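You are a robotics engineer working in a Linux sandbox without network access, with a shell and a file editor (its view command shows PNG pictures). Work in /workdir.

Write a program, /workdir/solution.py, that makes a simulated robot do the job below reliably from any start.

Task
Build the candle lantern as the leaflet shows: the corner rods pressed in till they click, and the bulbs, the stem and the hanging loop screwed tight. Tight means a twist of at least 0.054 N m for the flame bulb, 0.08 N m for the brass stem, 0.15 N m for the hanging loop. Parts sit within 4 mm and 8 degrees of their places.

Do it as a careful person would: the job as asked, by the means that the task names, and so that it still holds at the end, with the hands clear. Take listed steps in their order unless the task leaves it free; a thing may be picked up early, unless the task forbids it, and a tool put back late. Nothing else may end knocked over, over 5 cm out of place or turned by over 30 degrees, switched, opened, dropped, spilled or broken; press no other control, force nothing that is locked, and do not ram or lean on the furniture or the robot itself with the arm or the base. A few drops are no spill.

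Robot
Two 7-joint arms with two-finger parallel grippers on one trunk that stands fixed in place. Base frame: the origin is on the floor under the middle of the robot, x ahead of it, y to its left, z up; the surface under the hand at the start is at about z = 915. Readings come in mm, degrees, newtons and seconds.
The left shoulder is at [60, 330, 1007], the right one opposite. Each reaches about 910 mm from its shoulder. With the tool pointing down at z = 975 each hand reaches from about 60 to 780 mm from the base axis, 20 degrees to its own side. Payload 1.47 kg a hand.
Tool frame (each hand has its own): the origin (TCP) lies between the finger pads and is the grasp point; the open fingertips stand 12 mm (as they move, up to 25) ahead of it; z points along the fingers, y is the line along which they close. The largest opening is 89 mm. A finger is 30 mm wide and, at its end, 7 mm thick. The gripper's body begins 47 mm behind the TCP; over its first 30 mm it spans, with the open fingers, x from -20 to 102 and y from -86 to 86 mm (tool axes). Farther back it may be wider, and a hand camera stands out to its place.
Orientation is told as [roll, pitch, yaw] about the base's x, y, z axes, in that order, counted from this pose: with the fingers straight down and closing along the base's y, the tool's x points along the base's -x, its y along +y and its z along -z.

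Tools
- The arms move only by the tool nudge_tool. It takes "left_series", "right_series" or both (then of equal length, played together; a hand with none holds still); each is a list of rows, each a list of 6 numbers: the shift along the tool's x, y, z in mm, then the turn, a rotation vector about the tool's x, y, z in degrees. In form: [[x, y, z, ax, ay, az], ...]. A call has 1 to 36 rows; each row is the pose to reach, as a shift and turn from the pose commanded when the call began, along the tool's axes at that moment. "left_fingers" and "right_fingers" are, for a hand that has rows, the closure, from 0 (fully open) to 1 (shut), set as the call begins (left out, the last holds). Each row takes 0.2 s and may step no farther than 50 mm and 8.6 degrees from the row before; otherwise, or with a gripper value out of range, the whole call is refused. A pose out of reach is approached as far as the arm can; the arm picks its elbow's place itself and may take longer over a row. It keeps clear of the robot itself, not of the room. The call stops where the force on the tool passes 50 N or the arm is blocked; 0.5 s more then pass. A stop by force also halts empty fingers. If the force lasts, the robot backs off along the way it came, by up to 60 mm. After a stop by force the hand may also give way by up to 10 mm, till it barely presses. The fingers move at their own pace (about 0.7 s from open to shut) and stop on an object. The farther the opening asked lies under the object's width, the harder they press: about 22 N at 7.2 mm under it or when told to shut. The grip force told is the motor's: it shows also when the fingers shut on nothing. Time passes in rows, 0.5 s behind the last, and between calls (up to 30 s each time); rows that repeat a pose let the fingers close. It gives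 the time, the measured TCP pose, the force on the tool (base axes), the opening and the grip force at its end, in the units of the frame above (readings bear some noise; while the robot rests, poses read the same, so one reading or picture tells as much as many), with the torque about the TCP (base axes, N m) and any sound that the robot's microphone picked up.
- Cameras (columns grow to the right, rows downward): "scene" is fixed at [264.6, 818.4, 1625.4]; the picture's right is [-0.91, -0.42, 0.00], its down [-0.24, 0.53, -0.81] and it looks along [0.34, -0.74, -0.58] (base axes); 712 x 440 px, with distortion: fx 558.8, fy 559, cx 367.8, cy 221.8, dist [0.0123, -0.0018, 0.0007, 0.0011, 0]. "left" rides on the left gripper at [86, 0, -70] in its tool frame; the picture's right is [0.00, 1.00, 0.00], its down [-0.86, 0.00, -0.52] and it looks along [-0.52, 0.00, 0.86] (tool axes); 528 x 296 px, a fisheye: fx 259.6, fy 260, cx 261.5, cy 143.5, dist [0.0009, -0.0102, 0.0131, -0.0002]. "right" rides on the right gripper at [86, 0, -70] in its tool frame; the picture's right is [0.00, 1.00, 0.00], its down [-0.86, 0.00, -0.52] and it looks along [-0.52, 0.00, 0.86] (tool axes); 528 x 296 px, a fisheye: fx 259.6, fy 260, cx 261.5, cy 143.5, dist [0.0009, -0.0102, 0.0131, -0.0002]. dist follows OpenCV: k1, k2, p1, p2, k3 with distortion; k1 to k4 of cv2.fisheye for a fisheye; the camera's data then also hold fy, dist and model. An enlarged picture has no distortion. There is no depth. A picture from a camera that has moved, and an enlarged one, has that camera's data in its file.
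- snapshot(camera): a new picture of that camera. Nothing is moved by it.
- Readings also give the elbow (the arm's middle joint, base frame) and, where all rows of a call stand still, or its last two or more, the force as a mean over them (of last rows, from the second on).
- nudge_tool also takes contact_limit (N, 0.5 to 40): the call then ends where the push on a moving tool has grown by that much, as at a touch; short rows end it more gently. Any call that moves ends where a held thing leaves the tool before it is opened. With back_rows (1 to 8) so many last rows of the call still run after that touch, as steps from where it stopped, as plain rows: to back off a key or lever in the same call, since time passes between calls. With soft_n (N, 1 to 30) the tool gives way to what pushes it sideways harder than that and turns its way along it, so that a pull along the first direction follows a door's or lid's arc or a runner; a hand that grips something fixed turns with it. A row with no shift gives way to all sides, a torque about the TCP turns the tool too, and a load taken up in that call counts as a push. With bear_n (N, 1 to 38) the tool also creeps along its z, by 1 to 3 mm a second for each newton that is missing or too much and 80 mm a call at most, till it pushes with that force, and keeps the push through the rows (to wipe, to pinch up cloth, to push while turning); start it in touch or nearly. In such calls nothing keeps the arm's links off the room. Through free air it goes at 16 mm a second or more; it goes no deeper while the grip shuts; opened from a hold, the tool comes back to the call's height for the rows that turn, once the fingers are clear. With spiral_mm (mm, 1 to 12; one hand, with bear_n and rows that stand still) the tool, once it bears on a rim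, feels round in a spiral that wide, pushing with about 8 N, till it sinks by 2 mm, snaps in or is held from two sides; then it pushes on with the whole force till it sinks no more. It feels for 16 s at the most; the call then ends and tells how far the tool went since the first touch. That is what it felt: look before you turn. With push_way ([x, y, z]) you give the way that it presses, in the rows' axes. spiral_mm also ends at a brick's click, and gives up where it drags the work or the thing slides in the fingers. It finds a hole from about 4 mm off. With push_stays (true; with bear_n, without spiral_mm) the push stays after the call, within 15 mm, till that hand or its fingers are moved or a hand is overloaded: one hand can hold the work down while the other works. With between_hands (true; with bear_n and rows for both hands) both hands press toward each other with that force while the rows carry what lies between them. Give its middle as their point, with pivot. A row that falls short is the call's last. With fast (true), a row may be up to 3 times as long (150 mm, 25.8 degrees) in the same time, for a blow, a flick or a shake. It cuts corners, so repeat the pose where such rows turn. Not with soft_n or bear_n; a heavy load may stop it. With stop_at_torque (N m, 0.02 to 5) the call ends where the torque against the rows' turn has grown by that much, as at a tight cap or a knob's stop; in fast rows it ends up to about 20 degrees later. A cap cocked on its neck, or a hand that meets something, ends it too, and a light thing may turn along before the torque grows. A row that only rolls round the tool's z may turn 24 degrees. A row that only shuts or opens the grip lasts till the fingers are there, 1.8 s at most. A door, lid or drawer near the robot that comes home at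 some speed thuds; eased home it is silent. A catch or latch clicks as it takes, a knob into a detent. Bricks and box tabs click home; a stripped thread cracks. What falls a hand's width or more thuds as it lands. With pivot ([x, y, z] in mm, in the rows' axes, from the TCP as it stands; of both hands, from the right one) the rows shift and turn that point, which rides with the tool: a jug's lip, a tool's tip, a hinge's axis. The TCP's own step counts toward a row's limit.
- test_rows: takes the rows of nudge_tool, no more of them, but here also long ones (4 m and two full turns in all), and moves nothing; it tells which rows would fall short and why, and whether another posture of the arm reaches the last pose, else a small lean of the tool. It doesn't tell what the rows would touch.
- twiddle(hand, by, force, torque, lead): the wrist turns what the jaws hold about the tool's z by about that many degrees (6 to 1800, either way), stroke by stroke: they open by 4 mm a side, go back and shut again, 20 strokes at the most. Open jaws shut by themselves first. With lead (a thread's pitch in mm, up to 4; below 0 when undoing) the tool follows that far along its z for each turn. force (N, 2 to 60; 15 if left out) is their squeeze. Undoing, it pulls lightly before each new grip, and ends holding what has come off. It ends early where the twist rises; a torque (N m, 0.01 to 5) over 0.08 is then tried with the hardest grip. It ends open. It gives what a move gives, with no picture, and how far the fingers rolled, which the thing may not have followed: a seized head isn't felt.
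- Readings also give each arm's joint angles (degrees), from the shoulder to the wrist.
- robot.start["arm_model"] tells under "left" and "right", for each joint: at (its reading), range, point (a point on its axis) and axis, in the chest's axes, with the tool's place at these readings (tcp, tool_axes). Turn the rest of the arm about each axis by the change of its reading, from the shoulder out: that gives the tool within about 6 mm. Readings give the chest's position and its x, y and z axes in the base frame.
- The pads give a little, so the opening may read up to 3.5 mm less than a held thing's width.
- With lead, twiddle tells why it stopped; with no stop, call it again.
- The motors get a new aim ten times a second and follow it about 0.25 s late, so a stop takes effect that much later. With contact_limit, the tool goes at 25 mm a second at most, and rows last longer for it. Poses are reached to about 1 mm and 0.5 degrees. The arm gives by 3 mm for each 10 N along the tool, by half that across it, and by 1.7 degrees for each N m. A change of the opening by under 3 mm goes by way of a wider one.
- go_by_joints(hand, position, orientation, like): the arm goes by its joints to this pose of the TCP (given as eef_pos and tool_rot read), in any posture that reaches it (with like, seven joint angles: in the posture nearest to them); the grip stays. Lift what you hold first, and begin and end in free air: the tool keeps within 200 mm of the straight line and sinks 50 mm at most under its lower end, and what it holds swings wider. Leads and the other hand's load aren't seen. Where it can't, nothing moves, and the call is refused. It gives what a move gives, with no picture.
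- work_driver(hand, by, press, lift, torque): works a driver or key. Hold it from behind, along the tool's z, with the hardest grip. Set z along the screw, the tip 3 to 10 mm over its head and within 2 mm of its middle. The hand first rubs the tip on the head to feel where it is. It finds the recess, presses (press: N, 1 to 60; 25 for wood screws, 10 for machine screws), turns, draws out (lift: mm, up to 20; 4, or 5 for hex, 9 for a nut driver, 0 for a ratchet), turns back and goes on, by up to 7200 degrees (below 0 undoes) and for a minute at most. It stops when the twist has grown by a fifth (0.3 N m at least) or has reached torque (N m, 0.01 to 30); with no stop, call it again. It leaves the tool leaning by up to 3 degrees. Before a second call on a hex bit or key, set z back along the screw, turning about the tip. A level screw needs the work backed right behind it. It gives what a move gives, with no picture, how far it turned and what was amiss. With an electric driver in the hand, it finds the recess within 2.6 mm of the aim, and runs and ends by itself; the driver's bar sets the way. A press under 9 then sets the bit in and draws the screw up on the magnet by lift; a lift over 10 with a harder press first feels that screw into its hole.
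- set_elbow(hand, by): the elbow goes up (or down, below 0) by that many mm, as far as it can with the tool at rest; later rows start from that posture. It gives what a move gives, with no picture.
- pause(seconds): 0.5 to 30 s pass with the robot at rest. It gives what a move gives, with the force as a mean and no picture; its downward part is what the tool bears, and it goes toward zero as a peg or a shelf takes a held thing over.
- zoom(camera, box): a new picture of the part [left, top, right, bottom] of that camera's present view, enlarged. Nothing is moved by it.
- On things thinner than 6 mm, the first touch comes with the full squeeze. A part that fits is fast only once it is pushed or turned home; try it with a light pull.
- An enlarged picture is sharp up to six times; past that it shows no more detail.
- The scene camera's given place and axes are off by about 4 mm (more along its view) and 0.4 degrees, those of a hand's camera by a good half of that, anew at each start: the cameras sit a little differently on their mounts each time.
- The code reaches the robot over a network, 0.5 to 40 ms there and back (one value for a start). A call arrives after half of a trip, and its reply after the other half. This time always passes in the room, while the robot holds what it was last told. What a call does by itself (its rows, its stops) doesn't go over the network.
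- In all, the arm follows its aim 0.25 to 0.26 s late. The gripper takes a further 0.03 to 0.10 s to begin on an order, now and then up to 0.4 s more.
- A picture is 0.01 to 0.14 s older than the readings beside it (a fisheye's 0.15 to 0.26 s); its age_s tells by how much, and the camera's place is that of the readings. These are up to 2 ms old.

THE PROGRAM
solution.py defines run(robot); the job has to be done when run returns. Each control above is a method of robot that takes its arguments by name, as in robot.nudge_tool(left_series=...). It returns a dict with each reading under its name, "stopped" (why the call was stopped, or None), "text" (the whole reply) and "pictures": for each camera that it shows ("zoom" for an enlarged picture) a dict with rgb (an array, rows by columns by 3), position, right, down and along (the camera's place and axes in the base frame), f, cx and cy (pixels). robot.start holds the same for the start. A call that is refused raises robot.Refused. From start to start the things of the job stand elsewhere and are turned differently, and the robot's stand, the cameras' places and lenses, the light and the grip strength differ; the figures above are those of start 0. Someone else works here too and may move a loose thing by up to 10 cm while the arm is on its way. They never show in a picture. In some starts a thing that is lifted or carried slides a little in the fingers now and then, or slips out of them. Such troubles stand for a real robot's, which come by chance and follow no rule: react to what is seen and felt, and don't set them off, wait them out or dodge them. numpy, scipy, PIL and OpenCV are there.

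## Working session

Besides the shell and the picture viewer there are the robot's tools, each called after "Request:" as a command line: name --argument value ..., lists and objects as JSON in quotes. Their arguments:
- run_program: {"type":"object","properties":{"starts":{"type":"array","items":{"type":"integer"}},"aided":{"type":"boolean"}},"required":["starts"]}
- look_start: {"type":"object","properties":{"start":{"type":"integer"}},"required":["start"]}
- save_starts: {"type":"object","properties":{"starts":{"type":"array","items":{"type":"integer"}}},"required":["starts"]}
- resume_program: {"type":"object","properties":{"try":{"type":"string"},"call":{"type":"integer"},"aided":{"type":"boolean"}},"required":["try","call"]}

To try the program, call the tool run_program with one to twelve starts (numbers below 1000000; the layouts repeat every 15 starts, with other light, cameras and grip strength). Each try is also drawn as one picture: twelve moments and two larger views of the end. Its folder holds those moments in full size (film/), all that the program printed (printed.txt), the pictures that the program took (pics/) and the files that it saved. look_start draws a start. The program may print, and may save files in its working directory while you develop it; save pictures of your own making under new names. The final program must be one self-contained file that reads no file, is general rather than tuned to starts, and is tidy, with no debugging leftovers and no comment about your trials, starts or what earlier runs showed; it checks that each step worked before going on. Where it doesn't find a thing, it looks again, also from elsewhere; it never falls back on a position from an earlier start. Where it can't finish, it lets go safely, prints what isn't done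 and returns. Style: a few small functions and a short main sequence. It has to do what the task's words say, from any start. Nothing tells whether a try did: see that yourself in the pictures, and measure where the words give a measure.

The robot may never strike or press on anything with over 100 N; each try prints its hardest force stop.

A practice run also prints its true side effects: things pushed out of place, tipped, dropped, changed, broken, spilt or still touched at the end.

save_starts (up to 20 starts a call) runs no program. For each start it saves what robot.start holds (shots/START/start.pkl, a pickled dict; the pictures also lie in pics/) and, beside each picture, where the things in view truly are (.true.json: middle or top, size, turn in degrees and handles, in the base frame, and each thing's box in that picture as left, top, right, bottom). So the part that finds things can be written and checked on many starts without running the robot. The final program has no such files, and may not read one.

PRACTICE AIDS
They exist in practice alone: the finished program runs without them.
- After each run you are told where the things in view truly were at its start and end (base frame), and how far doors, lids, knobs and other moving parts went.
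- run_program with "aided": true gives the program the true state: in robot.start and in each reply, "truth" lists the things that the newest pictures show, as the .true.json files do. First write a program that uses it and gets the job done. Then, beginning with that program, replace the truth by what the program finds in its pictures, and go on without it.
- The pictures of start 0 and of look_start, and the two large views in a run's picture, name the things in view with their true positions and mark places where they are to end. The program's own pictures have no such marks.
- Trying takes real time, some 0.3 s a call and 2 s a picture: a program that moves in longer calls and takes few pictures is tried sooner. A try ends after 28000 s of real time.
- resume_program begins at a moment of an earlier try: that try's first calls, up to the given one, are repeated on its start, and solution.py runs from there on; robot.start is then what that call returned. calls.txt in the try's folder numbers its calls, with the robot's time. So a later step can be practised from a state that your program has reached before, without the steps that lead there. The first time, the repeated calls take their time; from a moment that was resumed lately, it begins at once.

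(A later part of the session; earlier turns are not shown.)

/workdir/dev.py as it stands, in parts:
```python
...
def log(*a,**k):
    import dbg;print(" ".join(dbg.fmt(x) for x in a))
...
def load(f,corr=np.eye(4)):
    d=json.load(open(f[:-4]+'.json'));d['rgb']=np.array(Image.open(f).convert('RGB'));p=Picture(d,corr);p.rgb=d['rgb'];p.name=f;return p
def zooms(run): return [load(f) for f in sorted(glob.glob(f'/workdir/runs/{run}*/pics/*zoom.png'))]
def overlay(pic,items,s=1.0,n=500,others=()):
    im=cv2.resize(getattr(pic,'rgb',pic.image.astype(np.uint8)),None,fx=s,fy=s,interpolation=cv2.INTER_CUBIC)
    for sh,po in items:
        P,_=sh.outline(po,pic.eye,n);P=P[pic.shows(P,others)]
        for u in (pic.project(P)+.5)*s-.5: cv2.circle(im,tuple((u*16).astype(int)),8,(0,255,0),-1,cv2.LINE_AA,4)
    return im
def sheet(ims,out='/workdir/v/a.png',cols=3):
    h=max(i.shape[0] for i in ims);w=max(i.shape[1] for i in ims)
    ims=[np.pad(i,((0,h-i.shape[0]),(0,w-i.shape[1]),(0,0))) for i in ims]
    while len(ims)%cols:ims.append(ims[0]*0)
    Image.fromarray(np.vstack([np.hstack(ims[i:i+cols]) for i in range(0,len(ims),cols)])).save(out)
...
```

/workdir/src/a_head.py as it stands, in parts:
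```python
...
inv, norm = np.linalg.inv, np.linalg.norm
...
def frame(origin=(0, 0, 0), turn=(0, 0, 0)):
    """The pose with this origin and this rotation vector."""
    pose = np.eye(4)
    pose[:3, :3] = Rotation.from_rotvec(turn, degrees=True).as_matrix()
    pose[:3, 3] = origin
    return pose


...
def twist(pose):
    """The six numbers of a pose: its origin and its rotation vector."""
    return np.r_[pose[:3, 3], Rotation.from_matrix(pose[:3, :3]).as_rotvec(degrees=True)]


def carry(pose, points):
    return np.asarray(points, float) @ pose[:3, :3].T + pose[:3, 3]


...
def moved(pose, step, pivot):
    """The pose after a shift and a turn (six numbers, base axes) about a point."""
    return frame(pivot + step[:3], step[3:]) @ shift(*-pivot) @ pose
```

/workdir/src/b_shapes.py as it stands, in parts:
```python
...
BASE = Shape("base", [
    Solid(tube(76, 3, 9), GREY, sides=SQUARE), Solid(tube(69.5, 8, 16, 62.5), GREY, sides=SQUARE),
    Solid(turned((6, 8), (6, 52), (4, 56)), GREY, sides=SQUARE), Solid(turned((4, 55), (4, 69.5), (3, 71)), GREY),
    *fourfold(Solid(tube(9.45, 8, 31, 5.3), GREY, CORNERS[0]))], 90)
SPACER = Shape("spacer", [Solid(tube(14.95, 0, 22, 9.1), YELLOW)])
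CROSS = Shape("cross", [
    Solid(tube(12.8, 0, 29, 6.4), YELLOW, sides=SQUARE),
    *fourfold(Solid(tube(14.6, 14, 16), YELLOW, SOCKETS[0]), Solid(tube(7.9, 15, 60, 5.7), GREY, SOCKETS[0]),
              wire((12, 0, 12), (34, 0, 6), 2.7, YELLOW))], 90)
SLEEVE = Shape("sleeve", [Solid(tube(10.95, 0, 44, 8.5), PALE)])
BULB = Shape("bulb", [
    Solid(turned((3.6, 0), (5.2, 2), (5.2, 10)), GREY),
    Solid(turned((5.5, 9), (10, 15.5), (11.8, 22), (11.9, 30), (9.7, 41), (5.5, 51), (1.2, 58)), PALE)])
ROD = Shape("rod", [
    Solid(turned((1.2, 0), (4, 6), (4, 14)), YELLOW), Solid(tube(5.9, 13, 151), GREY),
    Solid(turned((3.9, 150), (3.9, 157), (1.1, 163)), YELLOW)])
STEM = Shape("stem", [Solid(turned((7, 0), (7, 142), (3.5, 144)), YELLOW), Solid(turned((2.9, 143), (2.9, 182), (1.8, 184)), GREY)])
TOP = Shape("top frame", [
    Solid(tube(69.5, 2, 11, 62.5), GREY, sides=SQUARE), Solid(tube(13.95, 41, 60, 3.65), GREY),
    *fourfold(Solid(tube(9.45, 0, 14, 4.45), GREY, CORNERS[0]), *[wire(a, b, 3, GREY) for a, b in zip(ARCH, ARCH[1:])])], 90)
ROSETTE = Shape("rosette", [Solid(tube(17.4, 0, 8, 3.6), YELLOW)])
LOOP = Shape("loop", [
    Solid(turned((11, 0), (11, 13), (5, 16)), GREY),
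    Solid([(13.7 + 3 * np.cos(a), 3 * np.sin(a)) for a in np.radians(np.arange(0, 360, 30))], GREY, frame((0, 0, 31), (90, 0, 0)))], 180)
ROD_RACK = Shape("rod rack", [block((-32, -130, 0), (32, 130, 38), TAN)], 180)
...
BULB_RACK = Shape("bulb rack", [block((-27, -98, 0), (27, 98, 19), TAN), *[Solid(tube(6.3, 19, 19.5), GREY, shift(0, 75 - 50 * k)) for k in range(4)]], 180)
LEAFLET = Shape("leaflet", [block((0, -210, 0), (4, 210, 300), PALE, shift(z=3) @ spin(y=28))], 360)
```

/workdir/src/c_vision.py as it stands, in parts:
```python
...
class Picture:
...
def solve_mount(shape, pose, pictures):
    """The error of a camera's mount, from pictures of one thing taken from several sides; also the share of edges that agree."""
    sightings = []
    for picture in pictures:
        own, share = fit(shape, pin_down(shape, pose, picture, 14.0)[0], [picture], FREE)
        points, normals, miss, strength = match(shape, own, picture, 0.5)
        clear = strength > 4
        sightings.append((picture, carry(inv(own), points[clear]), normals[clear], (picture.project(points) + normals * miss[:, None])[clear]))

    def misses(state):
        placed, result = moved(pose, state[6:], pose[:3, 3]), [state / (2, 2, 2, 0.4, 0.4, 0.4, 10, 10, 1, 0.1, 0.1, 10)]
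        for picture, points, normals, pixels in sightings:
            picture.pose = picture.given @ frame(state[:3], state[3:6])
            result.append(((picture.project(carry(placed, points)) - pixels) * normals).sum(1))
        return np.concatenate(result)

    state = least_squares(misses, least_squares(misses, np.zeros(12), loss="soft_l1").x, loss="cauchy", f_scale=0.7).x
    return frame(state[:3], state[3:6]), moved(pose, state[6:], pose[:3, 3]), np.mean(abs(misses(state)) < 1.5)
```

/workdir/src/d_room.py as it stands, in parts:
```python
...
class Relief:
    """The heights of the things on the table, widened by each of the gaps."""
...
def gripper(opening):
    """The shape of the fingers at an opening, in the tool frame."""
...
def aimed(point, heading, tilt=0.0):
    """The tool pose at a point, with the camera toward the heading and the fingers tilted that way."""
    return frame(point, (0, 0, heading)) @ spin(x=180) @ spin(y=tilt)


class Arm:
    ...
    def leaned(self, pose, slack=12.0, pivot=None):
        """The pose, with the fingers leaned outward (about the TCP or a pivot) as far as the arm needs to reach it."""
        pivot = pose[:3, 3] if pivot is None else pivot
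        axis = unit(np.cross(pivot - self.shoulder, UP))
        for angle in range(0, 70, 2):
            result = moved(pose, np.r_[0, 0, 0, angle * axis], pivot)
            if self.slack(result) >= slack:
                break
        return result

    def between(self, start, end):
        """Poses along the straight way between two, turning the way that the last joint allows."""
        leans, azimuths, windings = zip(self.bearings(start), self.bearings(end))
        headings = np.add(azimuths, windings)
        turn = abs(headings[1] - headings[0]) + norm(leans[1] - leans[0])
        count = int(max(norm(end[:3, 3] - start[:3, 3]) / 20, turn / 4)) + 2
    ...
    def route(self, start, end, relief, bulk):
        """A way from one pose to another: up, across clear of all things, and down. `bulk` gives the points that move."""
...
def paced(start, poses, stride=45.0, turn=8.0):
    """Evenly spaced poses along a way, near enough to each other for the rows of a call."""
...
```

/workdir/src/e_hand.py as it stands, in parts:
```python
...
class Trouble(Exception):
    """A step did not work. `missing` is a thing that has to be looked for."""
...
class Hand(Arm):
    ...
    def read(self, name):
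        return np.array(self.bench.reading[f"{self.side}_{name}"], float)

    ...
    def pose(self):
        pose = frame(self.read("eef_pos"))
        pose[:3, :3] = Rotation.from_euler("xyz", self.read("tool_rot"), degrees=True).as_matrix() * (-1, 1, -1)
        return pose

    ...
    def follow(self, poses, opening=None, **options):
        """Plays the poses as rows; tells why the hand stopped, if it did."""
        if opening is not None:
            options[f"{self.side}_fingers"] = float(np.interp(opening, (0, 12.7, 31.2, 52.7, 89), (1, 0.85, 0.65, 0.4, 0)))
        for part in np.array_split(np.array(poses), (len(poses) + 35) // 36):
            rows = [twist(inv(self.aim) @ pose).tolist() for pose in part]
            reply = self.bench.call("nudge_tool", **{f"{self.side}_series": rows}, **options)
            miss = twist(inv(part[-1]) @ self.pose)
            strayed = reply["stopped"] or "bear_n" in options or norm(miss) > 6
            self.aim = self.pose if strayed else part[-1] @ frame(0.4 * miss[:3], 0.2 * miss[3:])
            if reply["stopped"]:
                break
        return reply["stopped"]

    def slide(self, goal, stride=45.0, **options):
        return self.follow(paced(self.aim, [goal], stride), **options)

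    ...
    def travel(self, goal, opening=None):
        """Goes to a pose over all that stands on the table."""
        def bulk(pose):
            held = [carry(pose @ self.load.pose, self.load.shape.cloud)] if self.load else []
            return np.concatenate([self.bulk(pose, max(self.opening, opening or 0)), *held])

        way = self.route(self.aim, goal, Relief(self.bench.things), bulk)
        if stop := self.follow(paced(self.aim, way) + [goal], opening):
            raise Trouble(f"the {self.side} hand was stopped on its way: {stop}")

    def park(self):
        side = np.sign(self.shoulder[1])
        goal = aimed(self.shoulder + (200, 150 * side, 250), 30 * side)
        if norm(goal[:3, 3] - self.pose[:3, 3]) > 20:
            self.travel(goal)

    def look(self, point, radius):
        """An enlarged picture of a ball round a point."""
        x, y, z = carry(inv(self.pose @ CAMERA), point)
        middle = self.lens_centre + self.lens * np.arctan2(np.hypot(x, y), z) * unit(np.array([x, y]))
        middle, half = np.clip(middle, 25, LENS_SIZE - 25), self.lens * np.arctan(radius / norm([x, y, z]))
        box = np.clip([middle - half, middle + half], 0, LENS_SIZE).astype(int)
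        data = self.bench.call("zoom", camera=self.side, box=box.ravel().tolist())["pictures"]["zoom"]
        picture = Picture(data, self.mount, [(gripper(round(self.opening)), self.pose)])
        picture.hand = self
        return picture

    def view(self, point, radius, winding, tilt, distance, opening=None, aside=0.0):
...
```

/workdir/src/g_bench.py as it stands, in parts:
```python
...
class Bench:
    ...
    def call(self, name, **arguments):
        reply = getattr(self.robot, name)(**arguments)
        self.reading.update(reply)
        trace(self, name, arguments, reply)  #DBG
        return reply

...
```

```bash
cd /workdir && grep " left rows=[1-9]" runs/018_start12/trace.txt | sed 's/{.*} //; s/F=.*J=/J=/; s/nudge_tool left//' | awk '{split($3,a,"="); if (a[2]>6) print}' | cut -c1-140 | head -50
```

```text
2 13.8  rows=35 p=[419.5, 191.4, 1231.2] r=[0.0, 0.2, -93.5] J=[34.3, -9.5, -11.0, 82.5, -2.0, 107.0, 109.4] 
6 17.8  rows=7 p=[571.8, 471.5, 1219.1] r=[5.0, -3.8, -52.7] J=[6.7, 17.5, -33.3, 56.0, 12.4, 103.1, 106.0] 
10 25.6  rows=27 p=[397.4, 217.9, 1231.8] r=[0.1, -0.1, 85.0] J=[65.1, -19.1, -33.3, 87.4, -11.0, 108.6, -65.2] 
14 32.2  rows=21 p=[260.5, 479.4, 1254.5] r=[0.1, 0.1, -150.1] J=[24.5, -39.5, -26.7, 94.0, -19.4, 120.7, 22.9] 
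30 61.7  rows=14 p=[621.7, 364.6, 1277.1] r=[6.9, -22.5, -56.9] J=[7.5, 21.3, -33.6, 45.0, 33.2, 102.5, 113.0] 
32 91.3  rows=14 p=[259.6, 480.7, 1256.8] r=[-0.1, -0.1, -150.0] J=[25.2, -39.3, -27.0, 93.2, -19.7, 121.5, 23.1] 
44 113.7  rows=12 p=[529.9, 128.0, 1087.5] r=[-0.3, -0.1, -107.3] J=[25.6, 7.1, -2.6, 88.6, 0.4, 84.6, 95.6] 
46 116.3  rows=10 p=[513.0, 21.3, 1131.3] r=[-0.3, 24.9, -167.5] J=[34.8, 1.8, 7.6, 94.3, -21.9, 70.6, 59.9] 
48 118.3  rows=7 p=[512.4, 96.3, 1044.8] r=[-0.2, 10.2, 152.6] J=[27.6, -2.4, -0.2, 109.7, -0.2, 62.5, 0.2] 
50 120.5  rows=8 p=[582.8, 38.9, 1133.8] r=[-4.5, -0.9, 102.5] J=[30.8, 29.1, -0.1, 50.4, -3.7, 97.9, -47.5] 
52 122.7  rows=8 p=[518.6, 96.4, 1073.7] r=[0.0, 14.8, 52.6] J=[15.2, 10.4, 5.9, 87.2, 13.1, 86.9, -107.6] 
54 150.4  rows=16 p=[600.5, 230.6, 991.3] r=[0.2, 0.1, 169.4] J=[17.2, 14.6, -7.8, 94.7, 2.3, 70.7, -1.7] 
65 162.9  rows=14 p=[514.2, 94.5, 953.6] r=[-0.1, 0.2, 168.0] J=[27.0, 8.5, 0.5, 108.9, -0.3, 62.4, 15.6] stopped in row 14 (left hand): tou
69 167.9  rows=9 p=[657.0, 377.2, 1028.5] r=[0.0, 0.1, 159.5] J=[2.9, 25.5, -10.4, 73.4, 4.5, 81.4, -27.6] 
74 173.0  rows=10 p=[659.3, 377.8, 958.8] r=[0.0, 0.1, 159.5] J=[3.1, 26.4, -9.9, 83.4, 4.7, 70.5, -27.9] 
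78 178.6  rows=9 p=[511.8, 92.3, 1052.2] r=[-0.2, -0.1, 167.3] J=[25.4, 6.3, 2.6, 95.4, -0.5, 78.5, 15.4] 
82 182.9  rows=10 p=[515.2, 94.1, 990.3] r=[0.1, -0.8, 168.1] J=[24.9, 8.0, 2.5, 103.3, -0.1, 69.5, 15.5] stopped in row 10 (left hand): tou
92 197.1  rows=8 p=[556.7, 81.8, 1072.5] r=[-0.1, -0.1, 152.5] J=[24.0, 16.1, 3.3, 79.3, -1.0, 84.7, -0.3] 
96 199.6  rows=11 p=[558.5, 85.0, 1049.5] r=[-0.2, 0.4, 152.6] J=[23.6, 15.2, 3.2, 84.4, -1.0, 80.1, -0.5] stopped in row 3 (left hand): tou
97 203.9  rows=19 p=[559.9, 84.0, 1006.3] r=[0.1, 0.6, 152.7] J=[23.3, 15.4, 3.3, 91.2, -0.8, 72.8, -0.6] 
101 211.5  rows=11 p=[353.7, -264.1, 1011.2] r=[-0.7, 1.6, 102.8] J=[54.3, 42.9, 19.5, 50.2, -13.6, 87.0, -8.1] 
112 223.6  rows=12 p=[522.6, 137.8, 1071.2] r=[-0.2, 0.2, 150.2] J=[19.2, 4.2, 3.6, 94.9, -0.4, 80.7, -6.9] 
116 227.3  rows=11 p=[524.1, 139.6, 1005.1] r=[-0.2, 0.4, 150.2] J=[18.8, 4.5, 3.6, 105.4, -0.4, 69.7, -7.2] 
120 234.4  rows=8 p=[515.6, -129.3, 1027.5] r=[0.2, -0.1, 106.7] J=[37.5, 40.8, 15.6, 49.8, -10.0, 90.6, -24.0] 
123 238.3  rows=10 p=[510.8, -127.4, 955.8] r=[0.1, 0.0, 106.8] J=[35.2, 37.1, 15.9, 67.9, -9.7, 76.2, -22.9] 
126 243.6  rows=8 p=[558.5, 84.9, 1071.3] r=[0.1, 0.1, 150.0] J=[21.0, 16.0, 6.4, 79.7, -1.7, 84.3, -2.7] 
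137 253.3  rows=8 p=[558.7, 84.5, 1041.6] r=[-0.1, -0.1, 154.0] J=[21.0, 15.6, 6.3, 85.0, -1.8, 79.5, 1.3] 
142 324.7  rows=16 p=[334.5, -36.0, 1027.9] r=[-0.3, -0.1, -89.6] J=[33.3, -4.2, 19.0, 111.3, 1.7, 72.8, 142.2] 
147 329.7  rows=9 p=[329.8, -34.1, 955.5] r=[0.1, -0.1, -89.6] J=[33.4, -2.6, 19.8, 121.7, 0.9, 60.6, 143.2] 
152 337.4  rows=15 p=[523.3, 138.6, 1069.8] r=[0.0, 0.2, 164.7] J=[19.8, 4.2, 2.8, 95.1, -0.3, 80.5, 7.4] 
163 346.9  rows=8 p=[522.3, 136.5, 1043.4] r=[-0.1, -0.3, 157.3] J=[19.1, 4.5, 3.8, 99.0, -0.4, 76.8, 0.3] 
171 418.4  rows=8 p=[522.7, 138.0, 1039.4] r=[0.2, 0.1, 157.4] J=[13.4, 4.2, 9.4, 100.2, -0.4, 75.6, 0.3] 
```

```bash
cd /workdir && ls runs/018_start5/pics | tail -12; python3 - <<'E'
from dev import *
import pickle
def Z(run):
    f=open(f'runs/{run}/zooms.pkl','rb');o=[]
    while 1:
        try:o.append(pickle.load(f))
        except EOFError:return o
ims=[]
for run in('018_start5','018_start11','018_start19'):
    z=Z(run);P=zooms(run)
    k=[i for i,q in enumerate(z) if q[6] and q[6][0]=='rod'][0]
    for j in (k-1,k,k+1):
        p=P[j];p.pose=p.given@z[j][4]
        ims.append(overlay(p,[(ROD,z[j][2]@z[j][6][1])] if z[j][6] else [],0.9,200))
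sheet(ims)
E
```

```text
110_zoom.json
110_zoom.png
111_zoom.json
111_zoom.png
126_zoom.json
126_zoom.png
129_zoom.json
129_zoom.png
138_zoom.json
138_zoom.png
139_zoom.json
139_zoom.png
```

View /workdir/v/a.png

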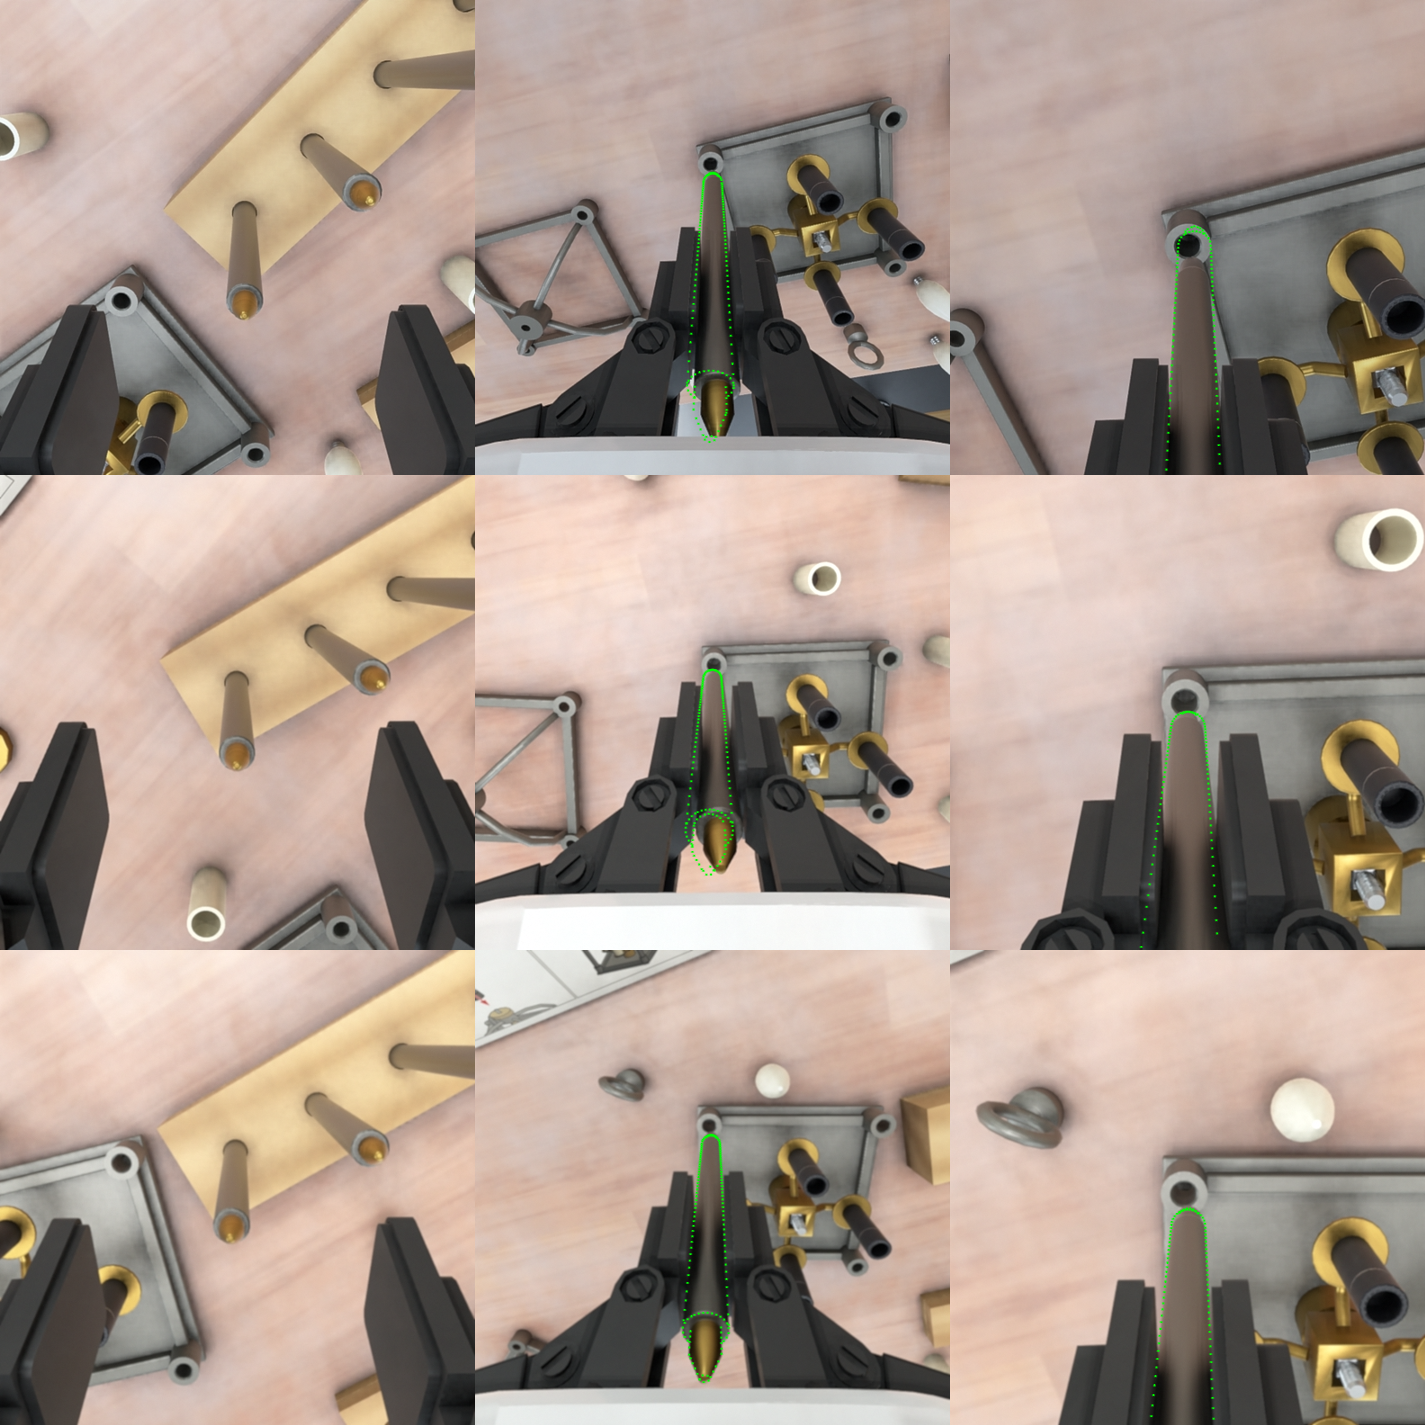

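```bash
cd /workdir && cat >> dev.py <<'E'
def Z(run):
    f=open(f'/workdir/runs/{run}/zooms.pkl','rb');o=[]
    while 1:
        try:o.append(pickle.load(f))
        except EOFError:return o
SHAPES={s.name:s for s in (BASE,SPACER,CROSS,SLEEVE,BULB,ROD,STEM,TOP,ROSETTE,LOOP,ROD_RACK,BULB_RACK,LEAFLET)}
def true_near(tr,name,p):
    c=[t for t in tr or [] if name.split()[-1] in t['name']]
    return min(c,key=lambda t:norm(np.array(t['centre'])-p)) if c else None
E
python3 - <<'E'
from dev import *
z=Z('018_start5');print(z[-1][5][0] if z[-1][5] else None)
for run in sorted(os.listdir('runs')):
    if not run.startswith('018'):continue
    z=Z(run);print(run)
    for i,q in enumerate(z):
        if q[6] and not z[i-1][6]:
            sh=SHAPES[q[6][0]];e=carry(q[2]@q[6][1],sh.middle);t=true_near(q[5],sh.name,e)
            q2=z[i+1];e2=carry(q2[2]@q2[6][1],sh.middle)
            b=true_near(q2[5],'base',e);bb=[p for n,p in z[min(i+2,len(z)-1)][7] if n=='base'][0]
            if t: print('  ',q[0],q[1],sh.name,'true-exp',(t['centre']-e).round(1),'true-meas',(t['centre']-e2).round(1),'tilt',t['tilt'],'base true-meas',b and (b['centre']-carry(bb,(0,0,36))).round(1))
E
```

```text
{'name': 'lantern base', 'centre': [530.0, 119.0, 951.0], 'size': [152.0, 152.0, 71.0], 'yaw': -89.0, 'tilt': 0, 'foot_top_z': [915.0, 986.0]}
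018_start11
   61 left spacer true-exp [-2.1  0.9  0.8] true-meas [-0.7  2.9  1.5] tilt 0 base true-meas [0.4 2.1 2.1]
   79 left cross true-exp [0.7 0.2 2.1] true-meas [-0.2  2.5  1.5] tilt 1 base true-meas [1.2 2.2 2.1]
   99 left rod true-exp [-1.2  0.4  1.6] true-meas [-1.   1.7  1.9] tilt 1 base true-meas [0.2 2.9 1. ]
   124 right rod true-exp [-0.  -0.3  1.3] true-meas [-1.1 -0.7  0.7] tilt 0 base true-meas [0.2 2.9 1. ]
018_start12
   62 left spacer true-exp [ 0.5  0.1 -0.8] true-meas [ 0.1  1.4 -0.5] tilt 0 base true-meas [ 0.6  0.8 -0.1]
   79 left cross true-exp [-0.5  0.6 -0.9] true-meas [ 0.2  1.6 -0.1] tilt 0 base true-meas [1.2 0.9 0.2]
   93 left sleeve true-exp [ 0.1  0.2 -1. ] true-meas [ 0.3  1.5 -1.3] tilt 0 base true-meas [1.2 0.9 0.2]
   113 left sleeve true-exp [-0.3 -0.1  0.1] true-meas [ 0.5  0.8 -0.2] tilt 0 base true-meas [1.2 0.9 0.2]
   127 left bulb true-exp [-0.9  0.4  0.9] true-meas [0.8 0.6 0.2] tilt 0 base true-meas [1.2 0.9 0.2]
   153 left bulb true-exp [-0.2  0.3 -0. ] true-meas [ 1.2  0.9 -0. ] tilt 2 base true-meas [1.2 0.9 0.2]
018_start17
   63 left spacer true-exp [-0.5  0.1  2.2] true-meas [-0.2 -0.7  1.9] tilt 0 base true-meas [-0.6 -0.4  2.7]
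   82 left cross true-exp [0.3 0.2 2.9] true-meas [ 0.3 -0.4  3.1] tilt 0 base true-meas [-0.1 -1.   2.2]
   99 right rod true-exp [ 1.1  0.7 -2.4] true-meas [ 1.1 -0.9 -3.4] tilt 0 base true-meas [-0.1 -1.   2.2]
018_start19
   81 left spacer true-exp [ 0.1  1.1 -0.8] true-meas [-0.1  0.3 -0.8] tilt 0 base true-meas [-0.1 -0.2  1.5]
   101 left cross true-exp [ 0.8  1.5 -0.2] true-meas [0.7 1.4 0.3] tilt 0 base true-meas [0.1 0.  0.3]
   118 left rod true-exp [-0.2  0.4 -0.2] true-meas [-0.3  0.5  0. ] tilt 0 base true-meas [-0.  -0.4  0.7]
   144 right rod true-exp [-0.9  0.1 11.9] true-meas [-0.8  1.1 11.4] tilt 4 base true-meas [-0.  -0.4  0.7]
018_start2
   62 left spacer true-exp [ 1.2 -1.5 -0.5] true-meas [ 0.1 -1.7  0.2] tilt 0 base true-meas [-0.  -1.   0.3]
   79 left cross true-exp [ 0.2 -0.2  2. ] true-meas [ 0.5 -1.8  1.7] tilt 0 base true-meas [ 0.1 -1.6  0.7]
   95 left sleeve true-exp [ 1.5 -0.3  0.7] true-meas [ 0.1 -0.8  0.6] tilt 0 base true-meas [ 0.1 -1.6  0.7]
   111 left sleeve true-exp [ 0.4 -0.4  2.6] true-meas [ 2.7 -2.4  3.3] tilt 1 base true-meas [ 0.1 -1.6  0.7]
   126 left bulb true-exp [ 0.3 -0.3  0.2] true-meas [ 0.5 -1.4  0.6] tilt 1 base true-meas [ 0.1 -1.6  0.7]
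   151 left bulb true-exp [ 1.1 -0.8  0.4] true-meas [ 0.7 -1.7  1. ] tilt 1 base true-meas [ 0.1 -1.6  0.7]
018_start26
   62 left spacer true-exp [ 0.   0.1 -2.1] true-meas [ 0.9  0.8 -2.6] tilt 0 base true-meas [ 0.7  1.5 -2. ]
   77 left cross true-exp [-0.2 -0.5 -1.9] true-meas [-0.4  0.1 -1.7] tilt 0 base true-meas [ 0.1  1.1 -1.8]
   91 left sleeve true-exp [-0.3  0.8 -2.5] true-meas [ 0.2  1.1 -2.5] tilt 0 base true-meas [ 0.1  1.1 -1.8]
   106 left sleeve true-exp [ 0.4  0.1 -2.4] true-meas [ 0.1  1.1 -2.4] tilt 1 base true-meas [ 0.1  1.1 -1.8]
   121 left bulb true-exp [-0.1 -0.4 -1.9] true-meas [ 0.7 -0.1 -1.5] tilt 0 base true-meas [ 0.1  1.1 -1.8]
   144 left bulb true-exp [-0.9  1.2 -1.3] true-meas [ 0.4  0.9 -0.9] tilt 2 base true-meas [ 0.1  1.1 -1.8]
018_start4
   64 left spacer true-exp [ 0.3 -0.3  3.4] true-meas [-0.3 -0.5  2.7] tilt 0 base true-meas [-0.8  0.3  2.6]
   82 left cross true-exp [-0.9  0.3  2.2] true-meas [-1.5  0.1  2.8] tilt 0 base true-meas [-1.  -0.4  3.4]
   98 left sleeve true-exp [ 0.2 -0.2  2.2] true-meas [-0.8 -0.   2.2] tilt 0 base true-meas [-1.  -0.4  3.4]
   116 left sleeve true-exp [0.  0.3 2.7] true-meas [-0.4  0.3  2.8] tilt 0 base true-meas [-1.  -0.4  3.4]
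   132 left bulb true-exp [ 1.1 -1.1  3.5] true-meas [ 0.6 -1.1  3.7] tilt 1 base true-meas [-1.  -0.4  3.4]
   160 left bulb true-exp [0.  0.1 3.2] true-meas [ 0.4 -0.2  3.5] tilt 1 base true-meas [-1.  -0.4  3.4]
018_start5
   61 left spacer true-exp [0.7 0.5 0.2] true-meas [1.2 1.9 0.9] tilt 0 base true-meas [1.3 1.7 1.2]
   76 left cross true-exp [ 0.4 -0.2  1.6] true-meas [0.3 1.  2.1] tilt 0 base true-meas [1.5 1.4 1.8]
   91 left rod true-exp [ 0.7 -0.   1.4] true-meas [ 4.   0.2 10.5] tilt 0 base true-meas [2.2 0.3 2.8]
   116 right rod true-exp [ 0.5  1.3 -1.6] true-meas [3.  8.2 8.4] tilt 1 base true-meas [2.2 0.3 2.8]
```

```bash
cd /workdir && python3 - <<'E'
s=open('src/e_hand.py').read()
old=s[s.index("            miss = twist(inv(part[-1]) @ self.pose)"):s.index("    def slide(")]
new='''            miss, yielding = twist(inv(part[-1]) @ self.pose), "bear_n" in options
            stop = reply["stopped"] or ("it fell short" if norm(miss) > 8 and not yielding else None)
            self.aim = self.pose if stop or yielding else part[-1] @ frame(0.4 * miss[:3], 0.2 * miss[3:])
            if stop:
                break
        return stop

'''
s=s.replace(old,new)
old=s[s.index("        way = self.route(self.aim, goal"):s.index("    def look(")]
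new='''        way = self.route(self.aim, goal, Relief(self.bench.things), bulk)
        stop = self.follow(paced(self.aim, way) + [goal], opening)
        self.raise_elbow()
        if stop:
            raise Trouble(f"the {self.side} hand was stopped on its way: {stop}")

    def raise_elbow(self):
        """Undoes the sideways drift of the elbow."""
        if abs(self.read("joint angles")[2]) > 14:
            log("  elbow", self.side, self.read("joint angles"), self.read("elbow"), self.pose)  #DBG
            self.bench.call("set_elbow", hand=self.side, by=200)
            log("     ->", self.side, self.read("joint angles"), self.read("elbow"), self.pose)  #DBG
            self.aim = self.pose

    def park(self):
        side = np.sign(self.shoulder[1])
        goal = aimed(self.shoulder + (230, 150 * side, 250), 30 * side)
        if norm(goal[:3, 3] - self.pose[:3, 3]) > 20:
            self.travel(goal)

'''
s=s.replace(old,new)
open('src/e_hand.py','w').write(s)

s=open('src/c_vision.py').read()
s=s.replace('''    """The error of a camera's mount, from pictures of one thing taken from several sides; also the share of edges that agree."""''',
'''    """The error of a camera's mount and a thing's pose, from pictures of it from several sides; also how well the worst picture agrees."""''')
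s=s.replace('''        return np.concatenate(result)

    state = least_squares(misses, least_squares(misses, np.zeros(12), loss="soft_l1").x, loss="cauchy", f_scale=0.7).x
    return frame(state[:3], state[3:6]), moved(pose, state[6:], pose[:3, 3]), np.mean(abs(misses(state)) < 1.5)''','''        return result

    state = np.zeros(12)
    for loss, scale in (("soft_l1", 1.0), ("cauchy", 0.7)):
        state = least_squares(lambda state: np.concatenate(misses(state)), state, loss=loss, f_scale=scale).x
    agreement = min(np.sum(abs(miss) < 1.5) / (len(miss) + 20) for miss in misses(state)[1:])
    return frame(state[:3], state[3:6]), moved(pose, state[6:], pose[:3, 3]), agreement''')
open('src/c_vision.py','w').write(s)
E
python3 - <<'E'
from dev import *
import re
for run in ['018_start19','018_start2','018_start12','018_start5','017_start5','017_start2','017_start12']:
    z=Z(run);P=zooms(run)
    for p,q in zip(P,z): p.blockers=[(gripper(round(q[3])),q[2])]
    k=14
    while k+5<=len(z) and k<30:
        if len({q[1] for q in z[k:k+5]})>1 or any(q[6] for q in z[k:k+5]) : break
        b=[p for n,p in z[k][7] if n=='base'][0]
        m,po,sh=solve_mount(BASE,b,P[k:k+5]);log(run,z[k][1],twist(m),po,sh)
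        k+=5
        if k>=24:break
E
```

```text
018_start19 right [0.63 -3.95 8.67 0.17 -0.14 -1.63] <521.5,115.2,-11.4 y-10.3 l0.6> 0.01
018_start19 left [3.06 10.1 -13.3 0.65 -0.8 3.35] <533.9,113.1,15.2 y-20.6 l0.9> 0.24
018_start2 right [1.23 1.45 1.84 0.29 -0.3 0.43] <517.3,129.7,2.1 y35.7 l0.2> 0.76
018_start2 left [-1.55 3.19 0.94 0.38 0.15 -0.36] <519.3,131.8,-1.4 y36.5 l0.2> 0.86
018_start12 right [3.99 3.87 -3.67 0.16 -0.45 0.58] <515.4,93.3,2.6 y-12.6 l0.0> 0.63
018_start12 left [1 1.13 3.75 -0 -0.37 0.6] <512.9,94.1,-0.1 y-12.4 l0.1> 0.86
018_start5 right [4.74 0.03 -6.24 0.57 -0.65 0.77] <530.8,117.9,1.2 y0.0 l0.2> 0.81
018_start5 left [0.7 1.11 1.04 -0.12 -0.41 0.28] <528.7,118.2,-1.4 y0.5 l0.2> 0.77
017_start5 left [-0.54 0.94 0.08 -0.14 0.06 -0.34] <528.6,116.9,-1.1 y1.2 l0.4> 0
017_start5 right [-4.43 -0.15 -4.13 -0.14 1.34 1.26] <544.4,114.2,2.4 y-7.5 l1.0> 0.35
017_start2 left [0.31 3.13 -0.79 0.19 -0.19 0.27] <518.9,131.9,0.3 y35.9 l0.1> 0.66
017_start2 right [1.98 4.26 -1.04 0.48 -0.62 0.4] <516.6,129.4,5.0 y35.6 l0.5> 0.56
017_start12 left [1.41 -0.43 6.66 -0.28 -0.36 0.16] <512.5,93.8,-3.3 y-12.0 l0.1> 0.77
017_start12 right [5.36 3.61 -1.82 0.16 -0.7 0.25] <514.9,93.6,0.2 y-12.3 l0.6> 0.83
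```

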